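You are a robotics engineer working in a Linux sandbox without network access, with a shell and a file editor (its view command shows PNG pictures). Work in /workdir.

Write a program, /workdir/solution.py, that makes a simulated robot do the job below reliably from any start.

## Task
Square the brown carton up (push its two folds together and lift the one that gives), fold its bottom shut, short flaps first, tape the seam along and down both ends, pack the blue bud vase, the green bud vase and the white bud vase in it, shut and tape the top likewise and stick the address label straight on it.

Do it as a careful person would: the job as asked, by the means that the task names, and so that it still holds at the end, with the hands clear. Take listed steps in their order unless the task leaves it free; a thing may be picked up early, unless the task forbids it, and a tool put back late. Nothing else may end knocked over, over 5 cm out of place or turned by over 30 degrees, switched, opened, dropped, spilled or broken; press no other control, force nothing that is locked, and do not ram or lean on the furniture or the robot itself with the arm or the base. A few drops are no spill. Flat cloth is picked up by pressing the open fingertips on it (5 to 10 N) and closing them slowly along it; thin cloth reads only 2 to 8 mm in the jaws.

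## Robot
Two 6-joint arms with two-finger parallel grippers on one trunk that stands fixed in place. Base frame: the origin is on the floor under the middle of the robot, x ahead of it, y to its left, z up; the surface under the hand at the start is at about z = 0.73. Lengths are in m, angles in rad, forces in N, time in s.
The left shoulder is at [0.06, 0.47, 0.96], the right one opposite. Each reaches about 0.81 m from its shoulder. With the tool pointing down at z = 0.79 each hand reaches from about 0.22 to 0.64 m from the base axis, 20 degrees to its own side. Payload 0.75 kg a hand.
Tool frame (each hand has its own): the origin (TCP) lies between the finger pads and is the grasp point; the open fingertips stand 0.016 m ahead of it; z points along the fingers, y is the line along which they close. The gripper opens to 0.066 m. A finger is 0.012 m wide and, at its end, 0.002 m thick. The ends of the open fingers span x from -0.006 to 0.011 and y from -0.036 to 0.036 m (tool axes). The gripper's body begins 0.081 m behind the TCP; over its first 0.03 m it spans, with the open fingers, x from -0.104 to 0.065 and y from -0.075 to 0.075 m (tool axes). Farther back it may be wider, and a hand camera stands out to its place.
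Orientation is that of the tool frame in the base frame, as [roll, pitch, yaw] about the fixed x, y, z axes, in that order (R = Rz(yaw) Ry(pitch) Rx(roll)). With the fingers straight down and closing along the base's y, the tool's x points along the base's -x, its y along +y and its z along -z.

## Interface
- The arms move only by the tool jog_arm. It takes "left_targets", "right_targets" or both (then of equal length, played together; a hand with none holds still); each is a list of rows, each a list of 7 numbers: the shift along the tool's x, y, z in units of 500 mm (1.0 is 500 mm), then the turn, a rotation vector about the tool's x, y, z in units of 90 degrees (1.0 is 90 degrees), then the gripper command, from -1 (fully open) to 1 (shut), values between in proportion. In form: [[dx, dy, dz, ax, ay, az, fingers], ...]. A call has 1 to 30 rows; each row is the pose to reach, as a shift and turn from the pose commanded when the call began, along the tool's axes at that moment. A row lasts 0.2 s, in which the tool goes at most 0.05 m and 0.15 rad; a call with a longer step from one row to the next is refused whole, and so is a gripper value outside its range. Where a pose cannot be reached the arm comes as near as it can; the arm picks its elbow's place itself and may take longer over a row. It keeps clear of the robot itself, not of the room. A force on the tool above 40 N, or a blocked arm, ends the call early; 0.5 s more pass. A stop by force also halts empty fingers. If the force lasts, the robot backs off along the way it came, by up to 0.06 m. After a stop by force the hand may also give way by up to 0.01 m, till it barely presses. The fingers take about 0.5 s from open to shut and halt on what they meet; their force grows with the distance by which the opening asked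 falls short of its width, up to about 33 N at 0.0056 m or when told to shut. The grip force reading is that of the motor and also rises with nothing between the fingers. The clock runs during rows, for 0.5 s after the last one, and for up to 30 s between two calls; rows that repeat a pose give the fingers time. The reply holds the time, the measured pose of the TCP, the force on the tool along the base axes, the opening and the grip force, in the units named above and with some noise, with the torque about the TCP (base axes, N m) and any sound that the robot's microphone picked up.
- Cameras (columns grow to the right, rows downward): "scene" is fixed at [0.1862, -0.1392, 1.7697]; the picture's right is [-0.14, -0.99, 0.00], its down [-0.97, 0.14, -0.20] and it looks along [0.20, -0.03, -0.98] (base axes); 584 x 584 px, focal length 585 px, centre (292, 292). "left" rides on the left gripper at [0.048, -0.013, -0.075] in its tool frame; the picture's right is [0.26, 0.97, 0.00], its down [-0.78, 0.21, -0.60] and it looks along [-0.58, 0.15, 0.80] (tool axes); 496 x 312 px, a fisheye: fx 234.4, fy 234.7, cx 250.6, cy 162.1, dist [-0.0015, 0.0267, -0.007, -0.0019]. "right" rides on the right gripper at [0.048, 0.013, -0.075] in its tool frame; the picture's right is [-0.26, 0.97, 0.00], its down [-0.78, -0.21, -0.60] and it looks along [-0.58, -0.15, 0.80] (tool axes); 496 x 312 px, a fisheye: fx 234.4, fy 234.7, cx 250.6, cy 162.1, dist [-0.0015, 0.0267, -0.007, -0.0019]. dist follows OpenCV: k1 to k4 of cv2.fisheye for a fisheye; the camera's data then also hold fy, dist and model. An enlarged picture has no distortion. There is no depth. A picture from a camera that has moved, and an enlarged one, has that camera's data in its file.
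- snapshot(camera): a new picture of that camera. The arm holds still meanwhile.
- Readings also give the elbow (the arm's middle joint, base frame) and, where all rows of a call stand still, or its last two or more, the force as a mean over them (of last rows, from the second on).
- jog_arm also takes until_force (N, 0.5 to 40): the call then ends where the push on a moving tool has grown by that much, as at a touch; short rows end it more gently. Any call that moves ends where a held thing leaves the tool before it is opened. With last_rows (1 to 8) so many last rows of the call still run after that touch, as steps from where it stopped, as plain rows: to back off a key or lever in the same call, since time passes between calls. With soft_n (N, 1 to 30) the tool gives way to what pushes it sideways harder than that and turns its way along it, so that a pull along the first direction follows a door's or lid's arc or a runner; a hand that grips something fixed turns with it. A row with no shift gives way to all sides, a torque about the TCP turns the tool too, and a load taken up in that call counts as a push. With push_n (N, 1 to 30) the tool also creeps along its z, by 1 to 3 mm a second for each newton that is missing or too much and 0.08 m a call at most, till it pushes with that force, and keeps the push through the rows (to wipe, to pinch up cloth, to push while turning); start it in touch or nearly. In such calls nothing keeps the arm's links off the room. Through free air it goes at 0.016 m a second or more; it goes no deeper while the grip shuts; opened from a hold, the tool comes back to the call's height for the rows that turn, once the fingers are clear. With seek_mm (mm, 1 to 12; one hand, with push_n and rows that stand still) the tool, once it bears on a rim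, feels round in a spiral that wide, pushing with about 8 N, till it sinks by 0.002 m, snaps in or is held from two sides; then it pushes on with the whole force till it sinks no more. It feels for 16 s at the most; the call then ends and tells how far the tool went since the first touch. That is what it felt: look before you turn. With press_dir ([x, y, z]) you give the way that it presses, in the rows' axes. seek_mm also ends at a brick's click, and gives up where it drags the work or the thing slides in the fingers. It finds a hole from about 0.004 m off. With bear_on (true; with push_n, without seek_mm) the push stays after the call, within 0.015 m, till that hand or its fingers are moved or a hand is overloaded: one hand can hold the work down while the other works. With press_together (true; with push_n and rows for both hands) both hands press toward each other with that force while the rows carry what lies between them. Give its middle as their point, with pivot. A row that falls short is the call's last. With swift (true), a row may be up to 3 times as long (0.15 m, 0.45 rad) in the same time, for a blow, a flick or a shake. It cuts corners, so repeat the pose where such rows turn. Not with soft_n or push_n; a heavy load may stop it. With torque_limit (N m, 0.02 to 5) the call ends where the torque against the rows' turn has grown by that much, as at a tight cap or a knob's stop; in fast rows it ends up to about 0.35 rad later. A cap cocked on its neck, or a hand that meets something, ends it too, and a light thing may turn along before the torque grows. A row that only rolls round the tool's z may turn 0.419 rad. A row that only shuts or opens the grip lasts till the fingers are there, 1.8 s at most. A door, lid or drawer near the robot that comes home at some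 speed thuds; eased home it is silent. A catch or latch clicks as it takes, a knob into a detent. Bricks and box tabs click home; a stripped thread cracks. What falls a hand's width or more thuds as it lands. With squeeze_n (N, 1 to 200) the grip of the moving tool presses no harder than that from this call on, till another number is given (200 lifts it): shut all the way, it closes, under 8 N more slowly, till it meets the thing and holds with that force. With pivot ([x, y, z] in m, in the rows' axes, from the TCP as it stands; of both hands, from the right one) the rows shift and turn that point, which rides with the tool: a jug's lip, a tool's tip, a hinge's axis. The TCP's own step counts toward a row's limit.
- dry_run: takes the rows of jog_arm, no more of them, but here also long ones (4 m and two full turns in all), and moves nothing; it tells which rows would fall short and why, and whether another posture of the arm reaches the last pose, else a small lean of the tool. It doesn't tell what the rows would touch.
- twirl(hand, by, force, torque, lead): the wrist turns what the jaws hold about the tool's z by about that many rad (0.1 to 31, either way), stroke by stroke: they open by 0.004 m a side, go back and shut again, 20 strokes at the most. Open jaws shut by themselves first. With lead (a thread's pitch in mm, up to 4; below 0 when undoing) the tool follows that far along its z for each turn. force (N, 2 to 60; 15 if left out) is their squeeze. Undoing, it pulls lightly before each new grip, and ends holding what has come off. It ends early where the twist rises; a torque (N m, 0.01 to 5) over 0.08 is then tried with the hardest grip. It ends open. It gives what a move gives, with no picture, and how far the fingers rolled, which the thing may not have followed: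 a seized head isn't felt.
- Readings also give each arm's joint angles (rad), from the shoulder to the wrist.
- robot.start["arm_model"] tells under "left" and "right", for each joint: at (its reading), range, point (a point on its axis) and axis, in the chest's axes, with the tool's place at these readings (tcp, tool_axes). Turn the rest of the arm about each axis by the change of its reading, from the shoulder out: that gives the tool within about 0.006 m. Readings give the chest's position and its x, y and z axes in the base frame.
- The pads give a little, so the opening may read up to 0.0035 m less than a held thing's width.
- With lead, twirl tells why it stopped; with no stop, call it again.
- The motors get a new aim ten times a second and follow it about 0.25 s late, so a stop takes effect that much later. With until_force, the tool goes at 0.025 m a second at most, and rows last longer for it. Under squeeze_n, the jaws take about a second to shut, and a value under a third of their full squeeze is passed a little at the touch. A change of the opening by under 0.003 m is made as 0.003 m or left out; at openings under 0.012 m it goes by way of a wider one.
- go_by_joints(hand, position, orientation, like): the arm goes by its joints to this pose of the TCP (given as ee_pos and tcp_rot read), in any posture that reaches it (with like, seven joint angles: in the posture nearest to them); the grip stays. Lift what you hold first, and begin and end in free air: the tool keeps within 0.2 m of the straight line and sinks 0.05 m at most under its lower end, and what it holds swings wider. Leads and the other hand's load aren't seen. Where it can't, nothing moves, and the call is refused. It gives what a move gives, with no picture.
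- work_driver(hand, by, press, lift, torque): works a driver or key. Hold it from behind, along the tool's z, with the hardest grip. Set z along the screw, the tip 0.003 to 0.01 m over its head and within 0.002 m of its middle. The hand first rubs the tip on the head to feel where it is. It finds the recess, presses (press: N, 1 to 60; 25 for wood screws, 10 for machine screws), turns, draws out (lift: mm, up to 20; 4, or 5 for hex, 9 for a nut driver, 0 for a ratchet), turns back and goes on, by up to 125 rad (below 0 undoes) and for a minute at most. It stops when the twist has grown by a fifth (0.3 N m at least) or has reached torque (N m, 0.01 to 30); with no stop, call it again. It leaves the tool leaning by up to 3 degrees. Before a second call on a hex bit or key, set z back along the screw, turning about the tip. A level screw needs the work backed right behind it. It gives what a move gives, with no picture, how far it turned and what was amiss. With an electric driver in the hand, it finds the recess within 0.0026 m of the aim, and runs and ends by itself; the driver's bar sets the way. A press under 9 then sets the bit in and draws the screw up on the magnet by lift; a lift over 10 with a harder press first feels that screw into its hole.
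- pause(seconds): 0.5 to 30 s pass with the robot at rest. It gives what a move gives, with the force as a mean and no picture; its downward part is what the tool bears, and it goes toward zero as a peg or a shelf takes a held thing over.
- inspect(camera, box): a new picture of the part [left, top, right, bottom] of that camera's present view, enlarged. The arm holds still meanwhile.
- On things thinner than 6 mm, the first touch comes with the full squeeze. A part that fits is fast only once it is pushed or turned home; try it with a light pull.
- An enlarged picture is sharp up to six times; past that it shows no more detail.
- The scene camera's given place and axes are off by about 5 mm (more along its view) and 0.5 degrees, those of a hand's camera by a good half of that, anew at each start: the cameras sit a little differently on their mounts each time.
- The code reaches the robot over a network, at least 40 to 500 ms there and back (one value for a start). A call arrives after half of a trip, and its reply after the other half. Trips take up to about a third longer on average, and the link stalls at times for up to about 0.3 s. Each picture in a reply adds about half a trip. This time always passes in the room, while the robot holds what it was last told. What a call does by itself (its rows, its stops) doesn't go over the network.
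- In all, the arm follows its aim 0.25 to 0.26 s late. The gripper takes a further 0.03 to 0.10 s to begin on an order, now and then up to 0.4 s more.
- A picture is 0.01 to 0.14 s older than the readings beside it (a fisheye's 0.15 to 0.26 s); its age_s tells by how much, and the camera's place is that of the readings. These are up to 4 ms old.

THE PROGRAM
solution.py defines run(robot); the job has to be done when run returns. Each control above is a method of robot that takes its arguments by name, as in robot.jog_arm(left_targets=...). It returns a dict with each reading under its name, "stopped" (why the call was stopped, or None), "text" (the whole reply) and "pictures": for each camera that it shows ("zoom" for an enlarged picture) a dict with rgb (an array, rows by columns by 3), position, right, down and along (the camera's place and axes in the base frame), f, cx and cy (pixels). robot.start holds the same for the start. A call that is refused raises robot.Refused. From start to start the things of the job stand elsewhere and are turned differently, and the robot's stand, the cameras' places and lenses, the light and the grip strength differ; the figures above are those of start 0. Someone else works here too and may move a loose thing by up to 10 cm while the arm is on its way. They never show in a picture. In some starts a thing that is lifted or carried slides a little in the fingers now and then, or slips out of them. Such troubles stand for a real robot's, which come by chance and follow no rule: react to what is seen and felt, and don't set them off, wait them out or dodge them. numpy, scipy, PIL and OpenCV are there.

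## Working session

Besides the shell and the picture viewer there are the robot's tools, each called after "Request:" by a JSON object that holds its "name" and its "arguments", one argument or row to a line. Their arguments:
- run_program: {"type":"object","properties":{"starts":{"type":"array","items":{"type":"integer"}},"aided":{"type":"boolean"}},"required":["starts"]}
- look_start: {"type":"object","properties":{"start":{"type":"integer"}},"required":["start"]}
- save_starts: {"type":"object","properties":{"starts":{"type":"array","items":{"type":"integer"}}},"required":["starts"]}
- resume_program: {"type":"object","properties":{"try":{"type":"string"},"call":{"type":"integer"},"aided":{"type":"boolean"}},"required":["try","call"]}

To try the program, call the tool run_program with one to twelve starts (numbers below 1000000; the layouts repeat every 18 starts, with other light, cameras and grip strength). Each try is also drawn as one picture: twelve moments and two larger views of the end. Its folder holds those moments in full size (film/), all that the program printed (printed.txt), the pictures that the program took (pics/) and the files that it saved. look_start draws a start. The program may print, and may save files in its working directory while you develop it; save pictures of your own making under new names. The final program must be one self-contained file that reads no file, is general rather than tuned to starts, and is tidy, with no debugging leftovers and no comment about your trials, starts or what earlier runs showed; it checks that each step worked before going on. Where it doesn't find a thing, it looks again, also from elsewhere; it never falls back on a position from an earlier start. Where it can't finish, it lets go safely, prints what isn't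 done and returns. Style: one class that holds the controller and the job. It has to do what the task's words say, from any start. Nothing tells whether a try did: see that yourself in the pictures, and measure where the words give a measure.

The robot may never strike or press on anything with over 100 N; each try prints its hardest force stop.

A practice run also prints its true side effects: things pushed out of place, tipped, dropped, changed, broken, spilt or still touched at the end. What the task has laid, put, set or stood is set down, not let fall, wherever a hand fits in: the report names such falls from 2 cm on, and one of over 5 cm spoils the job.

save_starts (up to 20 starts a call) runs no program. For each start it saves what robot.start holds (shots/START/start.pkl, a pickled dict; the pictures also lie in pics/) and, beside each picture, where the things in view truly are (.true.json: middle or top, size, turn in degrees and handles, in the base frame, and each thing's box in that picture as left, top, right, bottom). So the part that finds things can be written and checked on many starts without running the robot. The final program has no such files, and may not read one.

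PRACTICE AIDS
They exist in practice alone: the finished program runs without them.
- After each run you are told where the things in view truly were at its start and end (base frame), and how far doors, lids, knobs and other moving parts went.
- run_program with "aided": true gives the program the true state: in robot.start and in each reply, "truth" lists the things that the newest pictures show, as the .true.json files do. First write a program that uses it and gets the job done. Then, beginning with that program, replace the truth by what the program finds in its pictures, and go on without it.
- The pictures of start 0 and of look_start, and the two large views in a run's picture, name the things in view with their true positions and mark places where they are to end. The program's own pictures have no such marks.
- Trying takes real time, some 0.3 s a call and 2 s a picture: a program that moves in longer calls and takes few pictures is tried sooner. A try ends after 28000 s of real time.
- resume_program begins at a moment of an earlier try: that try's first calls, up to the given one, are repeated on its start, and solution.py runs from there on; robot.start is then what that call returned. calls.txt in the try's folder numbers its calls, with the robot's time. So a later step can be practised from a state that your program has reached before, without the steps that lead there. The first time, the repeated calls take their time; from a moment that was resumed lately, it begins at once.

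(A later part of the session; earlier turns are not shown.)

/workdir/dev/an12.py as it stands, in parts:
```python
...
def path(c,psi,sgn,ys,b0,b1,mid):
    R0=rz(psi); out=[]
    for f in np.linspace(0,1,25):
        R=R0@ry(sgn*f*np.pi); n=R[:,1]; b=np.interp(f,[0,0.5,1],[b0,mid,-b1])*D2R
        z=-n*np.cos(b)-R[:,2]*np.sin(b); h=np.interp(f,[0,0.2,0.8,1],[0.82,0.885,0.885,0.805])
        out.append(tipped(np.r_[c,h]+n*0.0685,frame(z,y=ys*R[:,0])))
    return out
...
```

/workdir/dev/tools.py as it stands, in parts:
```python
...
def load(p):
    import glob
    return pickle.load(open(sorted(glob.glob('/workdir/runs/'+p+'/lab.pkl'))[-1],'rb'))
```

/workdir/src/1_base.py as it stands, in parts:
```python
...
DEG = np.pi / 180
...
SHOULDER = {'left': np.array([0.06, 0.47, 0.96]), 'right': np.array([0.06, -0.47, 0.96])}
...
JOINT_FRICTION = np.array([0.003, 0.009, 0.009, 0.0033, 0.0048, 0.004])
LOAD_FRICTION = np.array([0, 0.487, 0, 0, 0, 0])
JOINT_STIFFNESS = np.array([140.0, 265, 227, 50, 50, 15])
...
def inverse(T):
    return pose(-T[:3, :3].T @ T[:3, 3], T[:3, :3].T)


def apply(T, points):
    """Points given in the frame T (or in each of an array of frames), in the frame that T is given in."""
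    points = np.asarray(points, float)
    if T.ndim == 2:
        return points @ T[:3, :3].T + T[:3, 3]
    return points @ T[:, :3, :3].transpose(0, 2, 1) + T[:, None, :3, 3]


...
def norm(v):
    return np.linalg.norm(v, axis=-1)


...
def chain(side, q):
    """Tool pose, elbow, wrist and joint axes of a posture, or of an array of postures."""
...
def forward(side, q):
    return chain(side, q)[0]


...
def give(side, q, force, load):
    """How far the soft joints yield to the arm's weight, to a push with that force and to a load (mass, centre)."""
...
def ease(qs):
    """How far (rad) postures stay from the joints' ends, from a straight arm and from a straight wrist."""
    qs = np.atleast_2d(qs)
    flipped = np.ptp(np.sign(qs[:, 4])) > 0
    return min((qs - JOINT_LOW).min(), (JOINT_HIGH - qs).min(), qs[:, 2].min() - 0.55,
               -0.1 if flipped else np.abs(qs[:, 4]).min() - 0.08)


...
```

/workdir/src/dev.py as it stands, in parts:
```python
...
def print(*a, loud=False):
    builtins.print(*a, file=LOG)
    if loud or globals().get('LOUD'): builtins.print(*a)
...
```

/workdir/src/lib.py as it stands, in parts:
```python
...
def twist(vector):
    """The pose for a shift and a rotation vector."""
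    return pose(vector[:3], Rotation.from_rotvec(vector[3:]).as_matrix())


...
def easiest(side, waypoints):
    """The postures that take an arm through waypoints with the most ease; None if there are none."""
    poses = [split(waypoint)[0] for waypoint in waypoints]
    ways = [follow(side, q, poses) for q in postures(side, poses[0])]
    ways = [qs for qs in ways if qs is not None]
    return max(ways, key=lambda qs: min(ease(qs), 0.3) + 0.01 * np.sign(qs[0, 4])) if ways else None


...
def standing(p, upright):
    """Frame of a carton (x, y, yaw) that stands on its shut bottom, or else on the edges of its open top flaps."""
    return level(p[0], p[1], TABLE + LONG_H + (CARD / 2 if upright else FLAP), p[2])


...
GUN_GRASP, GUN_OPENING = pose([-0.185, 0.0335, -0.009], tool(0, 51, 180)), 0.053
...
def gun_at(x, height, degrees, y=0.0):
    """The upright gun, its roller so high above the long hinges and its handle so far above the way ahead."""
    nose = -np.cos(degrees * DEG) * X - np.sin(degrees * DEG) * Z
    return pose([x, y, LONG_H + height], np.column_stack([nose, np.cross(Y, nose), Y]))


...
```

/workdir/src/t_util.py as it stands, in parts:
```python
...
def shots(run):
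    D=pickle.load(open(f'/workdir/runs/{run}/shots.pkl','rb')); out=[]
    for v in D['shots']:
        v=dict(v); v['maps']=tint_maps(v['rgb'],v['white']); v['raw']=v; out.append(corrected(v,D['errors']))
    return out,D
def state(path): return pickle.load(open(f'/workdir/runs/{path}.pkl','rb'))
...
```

```bash
cd /workdir/src; sed -n '/^def chain/,/^def give/p' 1_base.py; sed -n '/^def postures/,$p' 1_base.py | head -75; cat > t56.py <<'EOF'
from t_util import *
def jac(side,q):
    T,elbow,wrist,axes=chain(side,q)
    piv=np.array([SHOULDER[side],SHOULDER[side],elbow,wrist,wrist,wrist])
    return np.hstack([np.cross(axes,T[:3,3]-piv),axes])
A=[];B=[];rows=[]
for run in ('133_start4032','133_start4035','133_start4033','133_start4030'):
    D=pickle.load(open(f'/workdir/runs/{run}/shots.pkl','rb'))
    for s,how,q,o,F,t,m in D['log']:
        if s=='right' and m>0.3 and not o[2].any() and how=='jog':
            tau=jac(s,q)@F; rows.append((run[-4:],q,o[1],tau,F[:3],give(s,q,np.zeros(3),(0.4,apply(inverse(GUN_GRASP),[-0.11,0.04,0])))))
rows.sort(key=lambda r:-norm(r[4]))
for r in rows[:40:2]: print(r[0],'q',r[1].round(2),'sense',r[2].round(0),'tau',r[3].round(1),'F',r[4].round(0),'pred',((JOINT_FRICTION+LOAD_FRICTION*np.abs(r[5]))*JOINT_STIFFNESS).round(1)[:4])
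EOF
python3 t56.py
```

```text
def chain(side, q):
    """Tool pose, elbow, wrist and joint axes of a posture, or of an array of postures."""
    s, q = SIGN[side], np.asarray(q).T
    waist = spin(2, s * q[0])
    elbow = SHOULDER[side] + (waist @ spin(1, q[1] + ELBOW_BEND))[..., 2] * UPPER_ARM
    fore = waist @ spin(1, q[1] + q[2])
    wrist = elbow + fore[..., 2] * FOREARM
    rolled = fore @ spin(2, s * q[3])
    R = rolled @ spin(1, q[4]) @ spin(2, s * q[5])
    axes = [s * waist[..., 2], waist[..., 1], waist[..., 1], s * fore[..., 2], rolled[..., 1], s * R[..., 2]]
    return pose(wrist + R[..., 2] * HAND, R), elbow, wrist, np.array(axes)


def forward(side, q):
    return chain(side, q)[0]


def postures(side, T):
    """The joint angles that give a tool pose: with the wrist bent either way, or none."""
    wrist = T[:3, 3] - HAND * T[:3, 2] - SHOULDER[side]
    cosine = (wrist @ wrist - UPPER_ARM ** 2 - FOREARM ** 2) / (2 * UPPER_ARM * FOREARM)
    if abs(cosine) > 0.975:
        return []
    s, waist, bend = SIGN[side], bearing(wrist), np.arccos(cosine)
    shoulder = (np.arctan2(norm(wrist[:2]), wrist[2]) - ELBOW_BEND
                - np.arctan2(FOREARM * np.sin(bend), UPPER_ARM + FOREARM * cosine))
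    M = (spin(2, waist) @ spin(1, shoulder + bend + ELBOW_BEND)).T @ T[:3, :3]
    a, b, c = np.arctan2(M[1, 2], M[0, 2]), np.arccos(np.clip(M[2, 2], -1, 1)), np.arctan2(M[2, 1], -M[2, 0])
    arm = [s * waist, shoulder, bend + ELBOW_BEND]
    return [np.array(arm + [s * a, b, s * c]), np.array(arm + [s * wrap(a + np.pi), -b, s * wrap(c + np.pi)])]


def within_reach(side, T):
    """A pose, drawn toward the shoulder if it lies a little beyond the arm's reach."""
    wrist = T[:3, 3] - HAND * T[:3, 2] - SHOULDER[side]
    return shifted(T, -unit(wrist) * np.clip(norm(wrist) - 0.598, 0, 0.025))


def give(side, q, force, load):
def postures(side, T):
    """The joint angles that give a tool pose: with the wrist bent either way, or none."""
    wrist = T[:3, 3] - HAND * T[:3, 2] - SHOULDER[side]
    cosine = (wrist @ wrist - UPPER_ARM ** 2 - FOREARM ** 2) / (2 * UPPER_ARM * FOREARM)
    if abs(cosine) > 0.975:
        return []
    s, waist, bend = SIGN[side], bearing(wrist), np.arccos(cosine)
    shoulder = (np.arctan2(norm(wrist[:2]), wrist[2]) - ELBOW_BEND
                - np.arctan2(FOREARM * np.sin(bend), UPPER_ARM + FOREARM * cosine))
    M = (spin(2, waist) @ spin(1, shoulder + bend + ELBOW_BEND)).T @ T[:3, :3]
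    a, b, c = np.arctan2(M[1, 2], M[0, 2]), np.arccos(np.clip(M[2, 2], -1, 1)), np.arctan2(M[2, 1], -M[2, 0])
    arm = [s * waist, shoulder, bend + ELBOW_BEND]
    return [np.array(arm + [s * a, b, s * c]), np.array(arm + [s * wrap(a + np.pi), -b, s * wrap(c + np.pi)])]


def within_reach(side, T):
    """A pose, drawn toward the shoulder if it lies a little beyond the arm's reach."""
    wrist = T[:3, 3] - HAND * T[:3, 2] - SHOULDER[side]
    return shifted(T, -unit(wrist) * np.clip(norm(wrist) - 0.598, 0, 0.025))


def give(side, q, force, load):
    """How far the soft joints yield to the arm's weight, to a push with that force and to a load (mass, centre)."""
    T, elbow, wrist, axes = chain(side, q)
    pivots = np.array([SHOULDER[side], SHOULDER[side], elbow, wrist, wrist, wrist])
    upper, fore, hand = elbow - SHOULDER[side], wrist - elbow, T[:3, 3] - wrist
    arms = np.array([0 * Z, 0.059 * upper + 0.046 * fore + 0.012 * hand, 0.019 * fore + 0.008 * hand,
                     0.055 * hand, 0.04 * hand, 0 * Z])
    moments = np.cross(T[:3, 3] - pivots, force) + np.cross(apply(T, load[1]) - pivots, 9.81 * load[0] * Z)
    return np.sum(axes * (np.cross(arms, Z) + moments / JOINT_STIFFNESS[:, None]), axis=1)


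def grid(*ranges):
    return np.array(list(itertools.product(*ranges)), float)


def hand_points(side, opening):
    """Points on the outside of a hand, in its tool frame."""
    half = 500 * opening
    fingers = [grid((back, 0, front), (-y - half, -half, half, y + half), [z])
               for back, front, y, z in ((-1, 7, 2, 16), (-10, 12, 10, 0), (-19, 19, 24, -24), (-28, 28, 32, -50))]
    rail = [grid((-20, 0, 20), (-76, -52, 52, 76), (-70, -98)), grid((-40, 30), (-26, 0, 26), (-70, -98))]
    camera = grid((42, 65), (4 * SIGN[side], 24 * SIGN[side]), (-68, -92))
    housing = grid((-112, -92, -72, -50), (-28, 0, 28), (-94, -134))
    wrist = grid((-32, 0, 32), (-32, 0, 32), (-134, -165, -200, -230))
    return np.vstack(fingers + rail + [camera, housing, wrist]) / 1000


HAND_BALLS = np.array([[0, 0, -0.025], [0, -0.045, -0.085], [0, 0.045, -0.085], [-0.08, 0, -0.114],
                       [0.053, 0, -0.08], [0, 0, -0.14], [0, 0, -0.2]])
BALL_RADII = np.array([0.045, 0.045, 0.045, 0.047, 0.03, 0.05, 0.05] + [0.05] * 5 + [0.06] * 4)


def arm_balls(side, q):
    """Centres of the balls that cover an arm, for an array of postures."""
    T, elbow, wrist, _ = chain(side, q)
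    fore = [wrist + (elbow - wrist) * part for part in (0.2, 0.4, 0.6, 0.8, 1.0)]
    upper = [elbow + (SHOULDER[side] - elbow) * part for part in (0.25, 0.5, 0.75, 1.0)]
    return np.concatenate([apply(T, HAND_BALLS), np.stack(fore + upper, axis=1)], axis=1)


def block_distance(block, points):
    """Distance of points from a block (pose, half sizes, or radius and half height); negative inside it."""
    local = (points - block[0][:3, 3]) @ block[0][:3, :3]
    if len(block[1]) == 2:
        local = np.stack([norm(local[..., :2]), local[..., 2]], axis=-1)
    over = np.abs(local) - block[1]
    return norm(np.maximum(over, 0)) + np.minimum(over.max(axis=-1), 0)


def follow(side, q, poses):
    """Postures for a row of poses, each the nearest to the one before; None if a pose is out of reach."""
    found = []
    for T in poses:
        options = postures(side, T)
4032 q [ 0.18  0.7   1.41  0.72  1.33 -2.1 ] sense [ 1.  1.  1.  1. -1. -1.] tau [ -2.5 -14.  -11.    1.   -0.7   1.2] F [22.  2. 30.] pred [0.4 6.6 2.  0.2]
4032 q [-0.04  0.91  0.53  0.93  1.66 -0.66] sense [-1.  1. -1.  1.  1.  1.] tau [ 4.7  3.5  5.1 -1.   5.9 -0.1] F [-31.   1. -10.] pred [0.4 7.2 2.  0.2]
4032 q [-0.02  0.81  0.76  0.87  1.52 -0.81] sense [-1.  1. -1.  1.  1. -1.] tau [ 4.5  3.9  6.4 -1.5  5.6 -0.1] F [-30.   1.  -9.] pred [0.4 7.2 2.  0.2]
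4032 q [-0.02  0.83  0.72  0.89  1.54 -0.78] sense [-1.  1. -1.  1.  1.  1.] tau [ 5.2  3.9  6.2 -1.3  5.6 -0. ] F [-30.   2. -10.] pred [0.4 7.2 2.  0.2]
4032 q [-0.03  0.82  0.7   0.88  1.56 -0.77] sense [-0.  1. -1. -1.  1.  1.] tau [ 4.1  3.7  5.9 -1.1  5.6 -0.1] F [-29.   0. -10.] pred [0.4 7.2 2.  0.2]
4032 q [-0.03  0.81  0.74  0.88  1.54 -0.79] sense [-1.  1. -1. -1.  1.  1.] tau [ 4.8  4.1  6.4 -1.2  5.6 -0.1] F [-29.   1. -10.] pred [0.4 7.2 2.  0.2]
4032 q [-0.01  0.8   0.78  0.87  1.52 -0.81] sense [-1.  1. -1.  1.  1.  1.] tau [ 4.6  3.   5.9 -1.3  5.5 -0.1] F [-29.   1.  -8.] pred [0.4 7.1 2.  0.2]
4032 q [-0.01  0.7   0.79  0.82  1.51 -0.77] sense [ 1.  1. -1.  1.  1.  1.] tau [ 3.6  4.9  7.  -1.8  5.3 -0.1] F [-27.  -0. -13.] pred [0.4 7.  2.  0.2]
4032 q [ 0.02  0.68  0.8   0.82  1.51 -0.79] sense [ 1.  1. -1.  1.  1.  1.] tau [ 3.8  4.6  6.9 -1.7  5.3 -0.1] F [-27.  -0. -13.] pred [0.4 7.  2.  0.2]
4035 q [-0.03  0.78  0.83  0.91  1.52 -0.8 ] sense [-1. -1.  1.  1. -1. -1.] tau [-3.8  2.7 -3.  -0.3 -5.7 -0. ] F [30.  0. -2.] pred [0.4 7.1 2.  0.2]
4033 q [-0.04  0.75  0.83  0.97  1.52 -0.78] sense [-1.  1. -1. -1.  1.  1.] tau [ 5.   2.9  5.7 -1.3  5.2 -0.1] F [-28.   2.  -9.] pred [0.4 7.1 2.  0.2]
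4032 q [ 0.    0.7   0.77  0.83  1.52 -0.77] sense [ 1.  1. -1.  1.  1.  1.] tau [ 3.2  4.1  6.3 -1.6  5.2 -0.1] F [-27.  -1. -12.] pred [0.4 7.  2.  0.2]
4033 q [-0.04  0.75  0.82  0.97  1.52 -0.78] sense [-1.  1. -1.  1.  1.  1.] tau [ 4.7  2.9  5.6 -1.6  5.2 -0.1] F [-28.   2.  -9.] pred [0.4 7.1 2.  0.2]
4032 q [-0.01  0.8   0.78  0.87  1.52 -0.82] sense [-1.  1. -1. -1.  1.  1.] tau [ 4.1  3.4  5.9 -1.1  5.2 -0.1] F [-28.   1.  -8.] pred [0.4 7.1 2.  0.2]
4035 q [-0.05  0.86  0.62  0.94  1.66 -0.64] sense [-1.  1. -1.  1.  1.  1.] tau [ 4.5  3.3  4.9 -1.1  5.  -0.1] F [-27.   2.  -9.] pred [0.4 7.2 2.  0.2]
4032 q [-0.01  0.78  0.81  0.87  1.5  -0.82] sense [-1.  1. -1. -1.  1.  1.] tau [ 4.4  3.8  6.  -1.2  4.9 -0.1] F [-26.   1.  -9.] pred [0.4 7.1 2.  0.2]
4035 q [-0.03  0.79  0.78  0.89  1.56 -0.79] sense [-1.  1. -1.  1.  1. -1.] tau [ 4.6  3.2  5.5 -1.2  4.9 -0. ] F [-26.   2.  -8.] pred [0.4 7.1 2.  0.2]
4035 q [-0.04  0.76  0.84  0.89  1.54 -0.8 ] sense [-1.  1. -1.  1.  1. -1.] tau [ 4.4  3.1  5.6 -1.4  4.8 -0. ] F [-26.   2.  -8.] pred [0.4 7.  2.  0.2]
4035 q [-0.01  0.68  0.8   0.84  1.55 -0.75] sense [ 1.  1. -1.  1.  1.  1.] tau [ 3.1  3.3  5.5 -1.4  4.6 -0.1] F [-24.  -0. -10.] pred [0.4 7.  2.  0.2]
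4032 q [ 0.16  0.57  1.38  0.74  1.47 -2.1 ] sense [-1.  1. -1.  1.  1. -1.] tau [ 1.8 -9.7 -2.2  2.   3.6  0.2] F [-12.  -2.  22.] pred [0.4 6.5 2.  0.2]
```

```bash
cd /workdir/src; cat > t57.py <<'EOF'
from t_util import *
import os
for d in sorted(sum((glob.glob('/workdir/runs/%s_start*'%r) for r in sys.argv[1:]),[])):
    run=os.path.basename(d)
    if not os.path.exists(d+'/shots.pkl'): continue
    D=pickle.load(open(d+'/shots.pkl','rb')); out=run
    for tag in ('taping the bottom','taping the top'):
        L=[l for l in D['log'] if l[0]=='right' and l[6]>0.3 and tag in l[5] and l[1]=='jog' and forward('right',l[2])[0,3]>0.55 and forward('right',l[2])[2,3]>0.88]
        if L: out+=' | q3 %.2f Fmax %.0f'%(min(l[2][2] for l in L),max(norm(l[4][:3]) for l in L))
        N=[l for l in D['log'] if l[0]=='right' and l[6]>0.3 and tag in l[5] and forward('right',l[2])[0,3]<0.25 and forward('right',l[2])[1,3]>-0.15]
        if N: out+=' near ease %.2f'%min(ease(l[2][None]) for l in N)
    s=state(run+'/m5') if os.path.exists(d+'/m5.pkl') else None
    if s: print(out,'site',s['site'][:2],round(s['site'][2]/DEG),'box',s['box'][:2],round(s['box'][2]/DEG))
EOF
python3 t57.py 101 104 118 123 129 133; sed -n '/^def ease/,$p' 1_base.py; grep -n "WORK_SITE =" 5_moves.py; sed -n '/^def leeway/,/^def best_site/p;/^def best_site/,/^$/p' 5_moves.py
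```

```text
101_start4000 | q3 1.39 Fmax 22 near ease 0.95 | q3 1.61 Fmax 21 near ease 0.75 site [ 0.395 -0.21 ] 144 box [ 0.377 -0.192] 140
101_start4001 | q3 1.34 Fmax 20 near ease 0.57 | q3 1.44 Fmax 22 near ease 0.59 site [ 0.4  -0.17] 142 box [ 0.395 -0.16 ] 140
101_start4002 | q3 1.36 Fmax 24 near ease 0.78 | q3 1.59 Fmax 19 near ease 0.64 site [ 0.4  -0.17] 142 box [ 0.389 -0.153] 138
101_start4003 | q3 1.33 Fmax 20 near ease 0.78 | q3 1.46 Fmax 19 near ease 0.72 site [ 0.395 -0.21 ] 144 box [ 0.392 -0.201] 142
101_start4004 | q3 1.49 Fmax 22 near ease 0.72 | q3 1.50 Fmax 23 near ease 0.63 site [ 0.4  -0.17] 142 box [ 0.396 -0.164] 140
101_start4005 | q3 1.42 Fmax 22 near ease 0.77 | q3 1.61 Fmax 22 near ease 0.63 site [ 0.4  -0.17] 142 box [ 0.39  -0.157] 140
104_start4006 | q3 1.34 Fmax 20 site [ 0.4  -0.17] 142 box [ 0.417 -0.134] 120
104_start4007 | q3 1.32 Fmax 23 site [ 0.39 -0.21] 144 box [ 0.395 -0.173] 121
104_start4008 | q3 1.27 Fmax 24 near ease 0.89 | q3 1.60 Fmax 19 near ease 0.66 site [ 0.39 -0.22] 144 box [ 0.379 -0.205] 141
104_start4009 | q3 1.35 Fmax 22 near ease 0.82 | q3 1.58 Fmax 21 near ease 0.68 site [ 0.4  -0.17] 142 box [ 0.382 -0.151] 140
104_start4010 | q3 1.41 Fmax 22 near ease 0.59 | q3 1.58 Fmax 21 near ease 0.67 site [ 0.4  -0.17] 142 box [ 0.395 -0.162] 140
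104_start4011 | q3 1.27 Fmax 21 near ease 0.73 | q3 1.47 Fmax 21 near ease 0.55 site [ 0.4  -0.17] 142 box [ 0.415 -0.126] 121
118_start4013 | q3 1.08 Fmax 24 near ease 0.71 | q3 1.30 Fmax 20 near ease 0.50 site [ 0.405 -0.175] 142 box [ 0.397 -0.164] 140
118_start4015 | q3 1.11 Fmax 24 near ease 0.68 | q3 1.11 Fmax 24 near ease 0.48 site [ 0.4  -0.17] 142 box [ 0.388 -0.149] 141
118_start4016 | q3 1.04 Fmax 22 near ease 0.67 | q3 1.24 Fmax 18 near ease 0.47 site [ 0.415 -0.16 ] 140 box [ 0.404 -0.146] 138
118_start4017 | q3 0.74 Fmax 27 near ease 0.71 | q3 1.02 Fmax 23 near ease 0.56 site [ 0.405 -0.19 ] 144 box [ 0.389 -0.175] 142
118_start4018 | q3 1.14 Fmax 20 near ease 0.78 | q3 1.18 Fmax 19 near ease 0.69 site [ 0.4  -0.21] 146 box [ 0.396 -0.204] 143
118_start4020 | q3 1.14 Fmax 23 near ease 0.58 | q3 1.31 Fmax 20 near ease 0.48 site [ 0.4  -0.17] 142 box [ 0.396 -0.161] 140
118_start4021 | q3 0.82 Fmax 27 near ease 0.76 | q3 1.13 Fmax 22 near ease 0.57 site [ 0.395 -0.21 ] 144 box [ 0.382 -0.194] 142
118_start4022 | q3 1.14 Fmax 24 near ease 0.69 | q3 1.27 Fmax 21 near ease 0.53 site [ 0.4  -0.17] 142 box [ 0.395 -0.158] 139
118_start4023 | q3 0.98 Fmax 26 near ease 0.59 | q3 1.32 Fmax 20 near ease 0.48 site [ 0.4  -0.17] 142 box [ 0.393 -0.154] 138
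123_start4024 | q3 0.95 Fmax 24 near ease 0.64 | q3 1.03 Fmax 22 near ease 0.48 site [ 0.4  -0.17] 142 box [ 0.415 -0.13 ] 122
123_start4026 | q3 0.89 Fmax 28 near ease 0.78 site [ 0.39 -0.22] 144 box [ 0.372 -0.209] 143
123_start4027 | q3 1.09 Fmax 22 near ease 0.68 | q3 1.29 Fmax 19 near ease 0.50 site [ 0.4  -0.17] 142 box [ 0.392 -0.156] 140
123_start4028 | q3 1.02 Fmax 24 near ease 0.67 | q3 1.34 Fmax 19 near ease 0.51 site [ 0.4  -0.17] 142 box [ 0.388 -0.162] 138
123_start4029 | q3 1.15 Fmax 20 near ease 0.65 | q3 1.33 Fmax 18 near ease 0.49 site [ 0.4  -0.17] 142 box [ 0.419 -0.129] 116
129_start4042 | q3 1.05 Fmax 22 near ease 0.68 | q3 1.28 Fmax 18 near ease 0.52 site [ 0.4  -0.17] 142 box [ 0.391 -0.159] 138
129_start4043 | q3 1.07 Fmax 23 near ease 0.82 | q3 1.23 Fmax 21 near ease 0.62 site [ 0.39  -0.215] 142 box [ 0.38  -0.208] 141
129_start4044 | q3 0.89 Fmax 29 near ease 0.69 | q3 1.24 Fmax 21 near ease 0.62 site [ 0.385 -0.22 ] 142 box [ 0.368 -0.203] 141
129_start4045 | q3 1.01 Fmax 23 near ease 0.65 | q3 1.28 Fmax 19 near ease 0.47 site [ 0.4  -0.17] 142 box [ 0.383 -0.157] 140
129_start4046 | q3 0.99 Fmax 24 near ease 0.69 | q3 1.24 Fmax 20 near ease 0.55 site [ 0.4   -0.175] 142 box [ 0.388 -0.173] 137
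129_start4047 | q3 1.05 Fmax 22 near ease 0.71 | q3 1.32 Fmax 18 near ease 0.52 site [ 0.4  -0.17] 142 box [ 0.39  -0.158] 137
133_start4030 | q3 1.02 Fmax 24 near ease 0.67 | q3 1.26 Fmax 19 near ease 0.51 site [ 0.4  -0.17] 142 box [ 0.391 -0.157] 137
133_start4031 | q3 1.06 Fmax 24 near ease 0.72 | q3 1.24 Fmax 21 near ease 0.53 site [ 0.405 -0.175] 142 box [ 0.395 -0.163] 138
133_start4032 | q3 0.54 Fmax 33 site [ 0.405 -0.2  ] 146 box [ 0.396 -0.192] 142
133_start4033 | q3 0.82 Fmax 29 near ease 0.65 | q3 1.14 Fmax 23 near ease 0.45 site [ 0.4  -0.17] 142 box [ 0.386 -0.148] 137
133_start4034 | q3 1.11 Fmax 20 near ease 0.70 | q3 1.23 Fmax 19 near ease 0.51 site [ 0.405 -0.175] 142 box [ 0.39  -0.159] 139
133_start4035 | q3 0.58 Fmax 30 | q3 0.91 Fmax 23 near ease 0.64 site [ 0.405 -0.2  ] 146 box [ 0.389 -0.191] 145
def ease(qs):
    """How far (rad) postures stay from the joints' ends, from a straight arm and from a straight wrist."""
    qs = np.atleast_2d(qs)
    flipped = np.ptp(np.sign(qs[:, 4])) > 0
    return min((qs - JOINT_LOW).min(), (JOINT_HIGH - qs).min(), qs[:, 2].min() - 0.55,
               -0.1 if flipped else np.abs(qs[:, 4]).min() - 0.08)


def easiest(side, waypoints):
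    """The postures that take an arm through waypoints with the most ease; None if there are none."""
    poses = [split(waypoint)[0] for waypoint in waypoints]
    ways = [follow(side, q, poses) for q in postures(side, poses[0])]
    ways = [qs for qs in ways if qs is not None]
    return max(ways, key=lambda qs: min(ease(qs), 0.3) + 0.01 * np.sign(qs[0, 4])) if ways else None


def room(side, qs, blocks, points):
    """Distance of an arm, whose hand has these points, from each block (rows) in each posture (columns)."""
    hand, balls = apply(forward(side, qs), points), arm_balls(side, qs)[:, 6:-3]
    return np.array([np.minimum(block_distance(block, hand).min(axis=1),
                                (block_distance(block, balls) - BALL_RADII[6:-3]).min(axis=1)) for block in blocks])


def arm_gap(left, right):
    """Distance between the arms for each pair of postures."""
    spans = norm(arm_balls('left', left)[:, :, None] - arm_balls('right', right)[:, None])
    return (spans - BALL_RADII - BALL_RADII[:, None]).min(axis=(1, 2))


205:WORK_SITE = np.array([0.4, -0.19, 147 * DEG])
def leeway(side, poses, opening, blocks):
    """How much an arm has to spare along poses, among the blocks and in its joints (a radian counts as 0.1 m)."""
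    qs = easiest(side, poses)
    if qs is None:
        return -1.0
    return min(0.1 * ease(qs), room(side, qs, blocks, hand_points(side, opening)).min())


def best_of(candidates, margins):
    """The candidate whose least margin is the greatest, and that margin."""
    best = (None, -np.inf)
    for candidate in candidates:
        least = np.inf
        for margin in margins(candidate):
            least = min(least, margin)
            if least <= best[1]:
                break
        else:
            best = (candidate, least)
    return best


# Squaring. The floor frame lies on the table under the lower long wall; x runs from the left fold to the right one.

def floor_frame(place):
    skew = place[3] if len(place) > 3 else FLAT_SKEW
    return level(*(place[:2] - HALF_W * np.cos(skew) * toward(place[2])[:2]), TABLE, place[2])


def skewed(place, skew):
    """The place (x, y, yaw, skew) that a lying carton has when it is opened so far."""
    return np.array([*apply(floor_frame(place), HALF_W * np.cos(skew) * X)[:2], place[2], skew])


def backstop(roll, u, height, pitch=56):
    """The shut left hand behind the left fold."""
    return tip_at([u, 0, height], tool(0, pitch, roll), 0.002)


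def backstop_way(G, roll):
    return [G @ backstop(roll, *spot) for spot in ((-0.112, 0.1), (-0.115, 0), (-0.1, 0), (-0.106, 0.011, 46), (-0.125, 0.1))]


def lifter(u, height, pitch=72):
    """The open right hand with its lower fingertip at the right fold."""
    return tip_at([u, 0, height], tool(np.pi, pitch, 90), 0.002, -WIDE / 2)


def raising(degrees, pitch=72):
    """The right hand on the arc that the right fold takes as the carton opens."""
    radius = 2 * HALF_W - np.interp(degrees, [2, 20], [0, 0.001])
    height = np.interp(degrees, [2, 20], [0.005, CARD]) + radius * np.sin(degrees * DEG)
    return lifter(0.0985 + radius * np.cos(degrees * DEG), height, pitch)


def bending(degrees, gap=0.0):
    """Past square the fold would bite the finger in it, so the other finger goes on, on the upper wall."""
    spot = [0.033 + 2 * HALF_W * np.cos(degrees * DEG), 0, 2 * CARD + 2 * HALF_W * np.sin(degrees * DEG) + gap]
    return tip_at(spot, tool(np.pi, 96, 90), 0.002, WIDE / 2)


def raising_push(degrees):
    """The push on that fold: against the creases, and along the wall so that the carton neither tips nor slides off."""
    c, s = np.cos(degrees * DEG), np.sin(degrees * DEG)
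    across = np.interp(degrees, [2, 25, 70, 128, 135], [0, 3, 5, 6, 8])
    along = np.interp(degrees, [2, 6, 25, 45, 75, 88, 100, 120], [9, 16, 15, 11, 7, 22, 22, 9])
    return across * np.array([-s, 0, c]) - along * np.array([c, 0, s])


def holding(roll, degrees):
    """The left hand's pose and push while the carton opens; it leans back to keep clear of the rising wall."""
    part = np.interp(degrees, [50, 90], [0, 1])
    return (backstop(roll, -0.1015 - 0.003 * part, 0.002 + 0.009 * part, 56 - 10 * part), np.array([4, 0, -1]))


def dragging(place, height):
    """The open right hand upright on the flat carton."""
    return level(*place[:2], TABLE, place[2]) @ tip_at([0.025, 0, height], tool(np.pi / 2, 90))


def dragging_way(place, site):
    """That hand's poses and pushes. The carton turns with it only while it slides, so it also runs in small circles."""
    parts = np.linspace(0, 1, 13 + int(abs(site[2] - place[2]) / (1.3 * DEG)))[:, None]
    phase = np.arange(len(parts))[:, None] * np.pi / 4
    radius = min(0.007, 0.05 * abs(site[2] - place[2])) * np.minimum(1, np.minimum(phase, phase[::-1]) / np.pi)
    places = place + np.minimum(1.15 * parts, 1) * (site - place) + radius * (np.cos(phase) * X + np.sin(phase) * Y)
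    pulls = 2.5 * unit(np.diff(places, axis=0) * [1, 1, 0])
    return [(dragging(spot, 0.0095), pull - 6 * Z) for spot, pull in zip(places[1:], pulls)]


def pushing_way(board, turn, distance, pitch, roll):
    """The open right hand's poses to slide the board along one of its axes: down before it (three), along, and away."""
    way = toward(board[2] + turn * np.pi / 2)
    edge, R = [*board[:2], TABLE + 0.009] - way * BOARD_HALF[turn % 2], tool(bearing(way), pitch, roll)
    spots = ((-0.02, 0.07), (-0.015, 0.02), (-0.012, 0), (distance, 0), (distance - 0.01, 0.003), (-0.005, 0.09))
    return [tip_at(edge + way * along + up * Z, R, 0.007 if roll else -0.001) for along, up in spots]


def plan_push(flat, board, distance, fixed, vases):
    """The best way (turn, pitch, roll) to slide the board so far to the left, and the margin that squaring then has."""
    def margins(push):
        poses = pushing_way(board, push[0], distance, *push[1:])
        yield 0.015 - 0.0001 * abs(push[1] - 58) - 0.00001 * push[2]
        yield leeway('right', poses, WIDE, fixed)
        yield leeway('right', poses[:3], WIDE, vases)

    best = (None, -np.inf)
    for turn in range(4):
        slide = distance * toward(board[2] + turn * np.pi / 2)
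        slid = [(shifted(T, slide), half) for T, half in board_blocks(board) + vases]
        if slide[1] > 0.4 * distance and spare(apply(slid[0][0], BOARD_POINTS), fixed) > 0.005:
            push, margin = best_of(itertools.product([turn], (58, 50, 65, 72), (0, 180)), margins)
            if margin > 0.002:
                best = max(best, (push, plan_squaring(flat, fixed + slid)[1]), key=lambda pair: pair[1])
    return best


def pinching(hinge, heading, pitch, roll=-90, skew=0):
    """The right hand on a long flap that points toward it. Askew, the hand turns in its pads' plane."""
    R = tool(heading, pitch, roll)
    return tip_at(hinge - R[:, 2] * 0.022, R @ spin(1, skew * DEG), 0)


def standing_way(tube, frame, roll, skew, pitch):
    """That hand's poses on the way to the lying carton's upper flap (four), till the carton stands in a frame, and away."""
    hinge = apply(lying(*tube), [HALF_W * np.cos(tube[3]), HALF_W * np.sin(tube[3]) + CARD / 2, LONG_H])
    end = apply(frame, [0, -HALF_W - CARD / 2, LONG_H - 0.0005])
    heading, turned, top = tube[2] + np.pi / 2, bearing(-frame[:3, 1]), max(end[2], 0.86) + 0.073
    back = 0.05 * toward(heading)
    spots = [(hinge + offset, heading, pitch) for offset in (0.06 * Z - back, -0.008 * Z - back, -0.008 * Z, 0 * Z)]
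    spots += [([*hinge[:2], top], heading, 70), ([*end[:2], top], turned, 97), (end, turned, 95), (end + 0.09 * Z, turned, 85)]
    return [pinching(*spot, roll, skew) for spot in spots]


OPENING_POSES = [lifter(0.255, 0), *map(raising, (20, 45, 70, 90)), *map(bending, (90, 112, 135))]
FLAT_POINTS = grid(np.linspace(-0.165, 0.165, 12), np.linspace(-0.114, 0.114, 9), [0.006])
BOARD_POINTS = grid(*[np.linspace(-1, 1, 11)] * 2, [0]) * BOARD_HALF
LEFT_WALL = grid(np.linspace(0, 0.13, 8), np.linspace(-0.112, 0.112, 11), [0])
LEANING_POINTS = np.vstack(LEFT_WALL @ spin(1, np.arange(92, 137, 11) * DEG)) + [-0.103, 0, 0]


def squaring_margins(place, site, blocks):
    """Yields the margins (m) that dragging the flat carton from its place to a site and squaring it there would have."""
    G = floor_frame(site)
    yield 0.03 - 0.01 * norm(site[:2] - place[:2]) - 0.002 * abs(site[2] - place[2])
    flat = apply(level(*site[:2], TABLE, site[2]), FLAT_POINTS)
    yield min(flat[:, 0].min() - 0.2, apply(G, [[-0.115, 0, 0], [0.25, 0, 0]])[:, 0].min() - 0.28)
    yield spare(np.vstack([flat, apply(G, LEANING_POINTS)]), blocks)
    yield max(leeway('left', backstop_way(G, roll), 0, blocks) for roll in (-90, 90))
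    yield leeway('right', [G @ T for T in OPENING_POSES], WIDE, blocks)
    hinge, heading = apply(G, [0, -LONG_H, 0.135]), site[2] + np.pi / 2
    yield leeway('right', [pinching(hinge - toward(heading) * back, heading, 30) for back in (0.05, 0)], WIDE, blocks)
    way = [spare(apply(level(*p[:2], TABLE, p[2]), FLAT_POINTS), blocks) for p in np.linspace(place, site, 6)]
    yield min(way) if min(way) < way[0] - 0.002 else np.inf


def best_site(ranges, favourite, margins):
def best_site(ranges, favourite, margins):
    """The site (x, y, yaw) with the best margins, on a grid and then on a finer one round its best."""
    sites = grid(*ranges)
    site, _ = best_of(sites[np.argsort(norm((sites - favourite) * [1, 1, 0.1]))], margins)
    return best_of(site + grid(*[np.array([0, -1, 1, -2, 2]) * (values[1] - values[0]) / 3 for values in ranges]), margins)
```

```bash
cd /workdir; for b in src_bak*; do echo $b $(stat -c %y $b | cut -c12-16) $(grep -h "dab(-1\|self.dab(-1\|ROLLER_OUT.*1[012][0-9]" $b/8_stages.py 2>/dev/null | cut -c1-140 | tr -s ' ' | head -3); done; grep -l "dab\|wall" src/x/w*.py | while read f; do echo "== $f"; sed -n '/^STATE/,$p' $f | grep -n "1[0123][0-9]" | cut -c1-200 | head -4; done; grep -h -m3 "gun \[ *-0.1[1-4]" runs/104_start4007/log.txt
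```

```text
src_bak1 22:01
src_bak2 22:22
src_bak3 23:13
src_bak4 00:24
src_bak5 01:28
src_bak6 02:22 if not self.dab(-1, 120, LEG_ENDS): self.dab(-1, 124, LEG_TOPS)
src_bak7 03:39 if not self.dab(-1, 120, LEG_ENDS): self.dab(-1, 124, LEG_TOPS)
src_bak8 04:38 if not self.dab(-1, 120, np.add(LEG_STARTS, higher)): if 'snap' not in self.dab(-1, 124, LEG_TOPS):
src_bak9 05:18 if not self.dab(-1, 120, np.add(LEG_STARTS, higher)): if 'snap' not in self.dab(-1, 124, LEG_TOPS):
== src/x/w1.py
1:STATE='104_start4007/m5'
8:    print(' ',tag,'box',np.round(D[:3,3]*1000,1),np.round(rotation_vector(D[:3,:3])/DEG,1),'roller true',np.round((apply(inverse(Bs),G[:3,3])-LONG_H*Z)*1000,1),'slip',np.round(rotation_vector((inver
9:      'L',np.round(apply(inverse(F),tip_of(J.at('left')))*1000,1),'FL',np.round(F[:3,:3].T@r['left_force']),'FR',np.round(F[:3,:3].T@r['right_force']),J.flaps()[-0:] if 0 else '')
15:    J.run_gun(0.02,(clear-0.015,0,108),(clear-0.005,-0.037,108))
== src/x/w10.py
1:STATE='104_start4006/m5'
7:    J.run_gun(0.03,(-0.15,0,115))
15:        h+=self.run_gun(0.03,clear); h2=self.run_gun(0.03,(-0.16,0.07,105)); print('=====',h,'|',h2)
16:    for z in (-0.056,-0.05,-0.044,-0.038,-0.032): trial(120,z)
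== src/x/w11.py
1:STATE='105_start4007/wall'
== src/x/w12.py
1:STATE='118_start4022/m12'
8:    J.run_gun(0.02, (clear, 0, 115)); J.glide(left=(J.goal('left'), -23 * Z))
10:        ok=J.dab(-1,120,[h]); print('SWEEP %.3f'%h,J.heard); probe(J,'SW')
== src/x/w13.py
1:STATE='119_start4022/wall'
== src/x/w14.py
1:STATE='129_start4044/m12'
== src/x/w15.py
1:STATE='130_start4044/in'
== src/x/w16.py
1:STATE='130_start4044/in'
== src/x/w2.py
1:STATE='105_start4007/wall'
3:    frame=standing(J.box,J.upright); A=124
11:    J.run_gun(0.008, (clear, ROLLER_UP + 0.011, 110), (-0.09, ROLLER_UP + 0.011, 88), (-0.09, ROLLER_UP + 0.003, 85))
== src/x/w4.py
1:STATE='106_start4007/near'
== src/x/w8.py
1:STATE='105_start4007/wall'
== src/x/w9.py
1:STATE='105_start4007/wall'
9:        h+=self.run_gun(0.03,clear); h2=self.run_gun(0.03,(-0.16,0.07,105)); print('=====',h,'|',h2)
10:    for z in (-0.028,-0.036,-0.044,-0.05): trial(120,z,0.004)
11:    trial(108,-0.03,0.004)
   gun [ -0.13   -0.037 108.   ] [-0.129 -0.001 -0.037] []
   gun [ -0.116  -0.04  108.      6.      3.   ] [-0.111  0.    -0.043] []
   gun [ -0.116  -0.036 108.      7.      3.   ] [-0.108  0.002 -0.039] []
```

```bash
cd /workdir/src; cat > t58.py <<'EOF'
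from t_util import *
for site in ([0.4,-0.17,140],[0.4,-0.17,146],[0.403,-0.205,142],[0.403,-0.205,148],[0.39,-0.22,144],[0.415,-0.16,140]):
  for piv in (0,9,14):
    g=GUN_GRASP@twist(np.array([0,0,0,0,piv*DEG,0])); F=standing([site[0],site[1],site[2]*DEG],False); out=[]
    for h,a in((-0.012,124),(-0.012,118),(-0.012,112),(-0.012,106),(-0.039,120),(-0.039,112)):
        qs=easiest('right',[F@gun_at(-0.14,h,a)@g]); out.append('%d/%d %s'%(h*1000,a,'none' if qs is None else '%.2f'%qs[0,2]))
    print(site,piv,*out)
EOF
python3 t58.py
```

```text
[0.4, -0.17, 140] 0 -12/124 1.19 -12/118 1.28 -12/112 1.36 -12/106 1.45 -39/120 1.30 -39/112 1.42
[0.4, -0.17, 140] 9 -12/124 0.97 -12/118 1.09 -12/112 1.19 -12/106 1.29 -39/120 1.12 -39/112 1.26
[0.4, -0.17, 140] 14 -12/124 0.83 -12/118 0.96 -12/112 1.08 -12/106 1.19 -39/120 1.00 -39/112 1.16
[0.4, -0.17, 146] 0 -12/124 0.94 -12/118 1.07 -12/112 1.18 -12/106 1.29 -39/120 1.09 -39/112 1.24
[0.4, -0.17, 146] 9 -12/124 0.64 -12/118 0.83 -12/112 0.98 -12/106 1.11 -39/120 0.86 -39/112 1.06
[0.4, -0.17, 146] 14 -12/124 none -12/118 0.64 -12/112 0.84 -12/106 1.00 -39/120 0.69 -39/112 0.94
[0.403, -0.205, 142] 0 -12/124 1.07 -12/118 1.18 -12/112 1.28 -12/106 1.39 -39/120 1.20 -39/112 1.34
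[0.403, -0.205, 142] 9 -12/124 0.83 -12/118 0.97 -12/112 1.10 -12/106 1.22 -39/120 1.00 -39/112 1.18
[0.403, -0.205, 142] 14 -12/124 0.65 -12/118 0.83 -12/112 0.99 -12/106 1.12 -39/120 0.87 -39/112 1.07
[0.403, -0.205, 148] 0 -12/124 0.80 -12/118 0.96 -12/112 1.10 -12/106 1.22 -39/120 0.97 -39/112 1.16
[0.403, -0.205, 148] 9 -12/124 none -12/118 0.68 -12/112 0.88 -12/106 1.05 -39/120 0.71 -39/112 0.97
[0.403, -0.205, 148] 14 -12/124 none -12/118 none -12/112 0.73 -12/106 0.93 -39/120 0.49 -39/112 0.84
[0.39, -0.22, 144] 0 -12/124 1.07 -12/118 1.19 -12/112 1.30 -12/106 1.40 -39/120 1.21 -39/112 1.36
[0.39, -0.22, 144] 9 -12/124 0.84 -12/118 0.99 -12/112 1.12 -12/106 1.25 -39/120 1.02 -39/112 1.20
[0.39, -0.22, 144] 14 -12/124 0.67 -12/118 0.86 -12/112 1.01 -12/106 1.15 -39/120 0.89 -39/112 1.10
[0.415, -0.16, 140] 0 -12/124 1.09 -12/118 1.18 -12/112 1.28 -12/106 1.37 -39/120 1.21 -39/112 1.34
[0.415, -0.16, 140] 9 -12/124 0.84 -12/118 0.97 -12/112 1.09 -12/106 1.19 -39/120 1.01 -39/112 1.16
[0.415, -0.16, 140] 14 -12/124 0.66 -12/118 0.82 -12/112 0.96 -12/106 1.08 -39/120 0.87 -39/112 1.05
```

```bash
cd /workdir; cat > dev/flt.sh <<'EOF'
#!/bin/bash
# flt.sh RUN STEP : the log of one step without tracebacks
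awk "/^STEP $2 /,/^STEP $(($2+1)) /" /workdir/runs/$1/log.txt | grep -v "^  File\|^    [a-z~^].*(\|Traceback\|^ *[~^]*$\|^<run_path>" | cut -c1-${W:-150}
EOF
chmod +x dev/flt.sh; dev/flt.sh 133_start4030 5 | grep -v " 2\.  *3\. " | sed -n '/handle/,/watch/p' | head -48; dev/flt.sh 133_start4031 11 | head -20;  dev/flt.sh 133_start4034 10 | head -30
```

```text
   handle 0.0219 32.8
   slip [ 4.089 -1.205 -0.407] [-0.322 -3.233  0.414] [0.91]
   still [1.966 1.938] [-2.068  0.356  0.     0.    -0.06   0.   ] 0.9646017699115044
   slip [-0.261  0.107  0.28 ] [0.127 0.309 0.159] [0.86, 0.88]
   gun [ -0.14   0.   115.  ] [-0.138 -0.     0.003] []
   gun [ -0.14   -0.039 120.   ] [-0.139 -0.001 -0.035] []
   gun [ -0.14   -0.039 120.   ] [-0.138 -0.    -0.038] ['heard: rip']
   slip [0.831 0.245 0.29 ] [ 0.316 -0.226  0.623] [0.83, 0.88]
   gun [ -0.14   -0.012 124.   ] [-0.14  -0.    -0.011] []
   gun [ -0.14   -0.012 124.   ] [-0.138  0.002 -0.01 ] ['heard: rip']
   slip [ 0.936 -0.279  0.152] [ 0.18  -0.271 -0.518] [0.88, 0.86]
   gun [-0.09   0.017 85.   ] [-0.089 -0.002  0.018] []
   gun [-0.09   0.013 85.     0.     6.   ] [-0.087 -0.002  0.015] ['heard: rip']
   gun [-0.05   0.015 85.     0.     6.   ] [-0.048  0.002  0.015] ['heard: rip']
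   gun [-0.01   0.015 85.     0.     6.   ] [-0.008  0.002  0.014] ['heard: rip']
   slip [ 0.581 -0.123  0.253] [0.029 0.148 0.616] [0.95, 0.95]
  aside l [ 0.407 -0.112  0.9  ] e[-1  1  2] F[-11  11  17] r [ 0.432 -0.168  1.085] e[-3  1  0] F[ 5  2 -4]
   gun [ 0.023  0.014 82.     0.     6.   ] [0.024 0.    0.014] ['heard: rip']
   gun [ 0.057  0.015 69.     0.     6.   ] [0.054 0.002 0.013] ['heard: rip']
   gun [ 0.09   0.014 57.     0.     6.   ] [0.089 0.001 0.013] ['heard: rip']
   slip [ 0.194 -0.107  0.213] [ 0.088 -1.422 -0.581] [0.98, 0.98]
   gun [ 0.136  0.018 40.   ] [ 0.136 -0.002  0.023] []
  in l [ 0.388 -0.133  0.899] e[-5 -1  2] F[ 12 -15  24] r [0.216 0.003 1.054] e[0 2 5] F[  2 -10  -5]
   gun [ 0.14  -0.012 23.   ] [ 0.138 -0.001 -0.006] []
   >> 404 ['heard: snap, rip']
   gun [ 0.14  -0.012 23.   ] [ 0.14   0.003 -0.006] ['heard: snap, rip']
   slip [ 0.492 -1.373 -0.089] [-0.416 -1.34   1.797] [0.97, 0.97]
   gun [ 0.14 -0.03 25.  ] [ 0.14   0.002 -0.024] []
   gun [ 0.14 -0.03 25.  ] [ 0.138  0.002 -0.025] ['heard: rip']
   slip [0.217 0.183 0.068] [ 0.086 -0.401  0.763] [0.92, 0.92]
   gun [ 0.14  -0.042 28.   ] [ 0.138  0.002 -0.037] []
   gun [ 0.14  -0.042 28.   ] [ 0.138  0.001 -0.037] ['heard: rip']
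   slip [-0.111 -0.511 -0.026] [-0.15   0.261 -0.254] [0.97, 0.97]
   >> 415 ['heard: snap']
   gun [ 0.19   0.036 45.   ] [ 0.187 -0.002  0.04 ] ['heard: snap']
  ended l [ 0.385 -0.132  0.899] e[-8  0  2] F[ 4 -3 24] r [0.184 0.027 1.078] e[2 0 2] F[  0   1 -11]
   slip [-0.03   0.664  0.204] [0.103 0.453 0.63 ] [0.9, 0.88]
  laid l [ 0.469 -0.036  0.99 ] e[ 0  0 13] F[ 5 -4 -3] r [ 0.415 -0.5    0.74 ] e[ 6 -1  4] F[-8  3 14]
   box [ 0.402 -0.172] [142.963  88.907  89.442  85.965  89.948  85.998] [] 0.7468619246861925
   redder [22. 21. 21. 21. 21. 21. 21. 21. 20. 20. 20. 18. 19. 19. 18. 17.  4. -0. -1.]
Trouble with shutting and taping the bottom: the tape does not cover the seam and both ends.
TROUBLE 5 call 445 <run_path>.Trouble: the tape does not cover the seam and both ends
   l [0.167 0.253 0.985] e[-1  2  0] F[ 3 -6 -1] r [ 0.169 -0.236  0.984] e[-1  0 -2] F[1 4 4]
 [850] trouble:  
  things []
   watch [0.0, 0.0, 0.0, 0.0, 0.27]
   handle 0.0219 32.7
   slip [-0.837 -1.145 -0.265] [-0.128 -0.701  0.022] [0.91]
STEP 11 folding the short top flaps
   watch [0.0, 0.01]
   box [ 0.409 -0.17 ] [141.801  91.461   0.248 -11.343   1.493  -9.059] [] 0.8721174004192872
   still [0.375 0.009] [-0.246  0.405 -0.107 -0.266 -0.273  0.699] 0.9878787878787879
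  short l [ 0.366 -0.132  0.817] e[ 1  3 -2] F[ 0 -1  6] r [ 0.454 -0.208  0.818] e[ 0 -2  0] F[3 1 9]
  tuck l [ 0.365 -0.131  0.811] e[ 0  4 -7] F[0 3 6] r [ 0.474 -0.222  0.786] e[-4  0 -5] F[3 2 6]
   still [ 0.474 -0.538] [ 0.04   0.193  0.    -0.678  0.     0.876] 0.9473684210526315
   >> 776 ['stopped in row 6 (right hand): the held thing left the tool; the commanded pose is now the measured one']
Trouble with folding the short top flaps: the right hand has lost its hold.
TROUBLE 11 call 778 <run_path>.Trouble: the right hand has lost its hold
elf.box[4 + BACK] / DEG]), NEAR)
   l [ 0.29  -0.037  0.915] e[0 1 3] F[  4 -12  -3] r [ 0.341 -0.118  0.788] e[0 0 0] F[4 7 6]
 [1266] trouble:  
  things []
   watch [0.0, 0.0]
   box [ 0.409 -0.172] [141.535  91.744  69.378 -11.473  87.203  -8.893] [0.81, 0.89, 0.92, 0.53, 0.64] 0.9186295503211992
   still [ 0.869 -0.278] [-0.131  0.134  0.     0.017  0.     0.614] 0.9923664122137404
  short l [ 0.365 -0.134  0.814] e[ 0  2 -4] F[0 0 6] r [ 0.453 -0.21   0.814] e[-1 -2 -4] F[4 2 6]
  tuck l [ 0.364 -0.133  0.81 ] e[-1  3 -8] F[-1  2  5] r [ 0.473 -0.225  0.783] e[-5 -1 -8] F[-1  2  6]
   still [0.106 0.178] [ 0.206 -0.051  0.    -0.521  0.     0.79 ] 0.9479166666666666
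STEP 10 packing the white vase
   watch [0.0, 0.0, 0.0]
   box [ 0.409 -0.173] [141.041  92.      0.688  -9.794   0.603  -9.851] [] 0.8727272727272727
   relay [0.36  0.03  0.742] 0.00858864374554076
   vase white [-2.8  4.8  0. ]
   vase white [-1.8  0.8  0. ]
   neck 0.0198
   vase white [ 0.6 -2.6  0. ]
   vase white [0.4 0.2 0. ]
   neck 0.0378
   >> 733 ['stopped in row 3 (right hand): the held thing left the tool; the commanded pose is now the measured one']
Trouble with packing the white vase: the right hand has lost its hold.
TROUBLE 10 call 735 <run_path>.Trouble: the right hand has lost its hold
83, in pack
   l [0.175 0.255 0.982] e[-2  4 -1] F[ 4 -5  1] r [0.364 0.031 0.831] e[2 2 8] F[-3 -4 -5]
 [1046] trouble:  
  things []
   watch [0.0, 0.01]
   box [ 0.409 -0.173] [141.049  92.022   0.594  -9.634   0.711  -9.748] [0.87, 0.66, 0.68, 0.21, 0.14] 0.8727272727272727
   packed white [1.0, 1.0, 0.2]
   packed white [0.8, 0.82, 0.5]
   packed white [1.0, 0.85, 0.2]
   vase white [-0.6  1.6  0. ]
   vase white [ 0.4 -0.2  0. ]
   neck 0.0196
   still [0.23  0.128] [ 0.239 -0.289  0.001  0.581  0.085  0.561] 0.7966101694915254
  down l [0.175 0.255 0.983] e[-2  3  0] F[ 1 -2 -1] r [ 0.389 -0.159  0.794] e[-3  3  2] F[ 4  3 12]
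   packed white [0.72, 1.0, 1.0]
 [1119] after:  
MARK m11 call 798 t 1120.7
```

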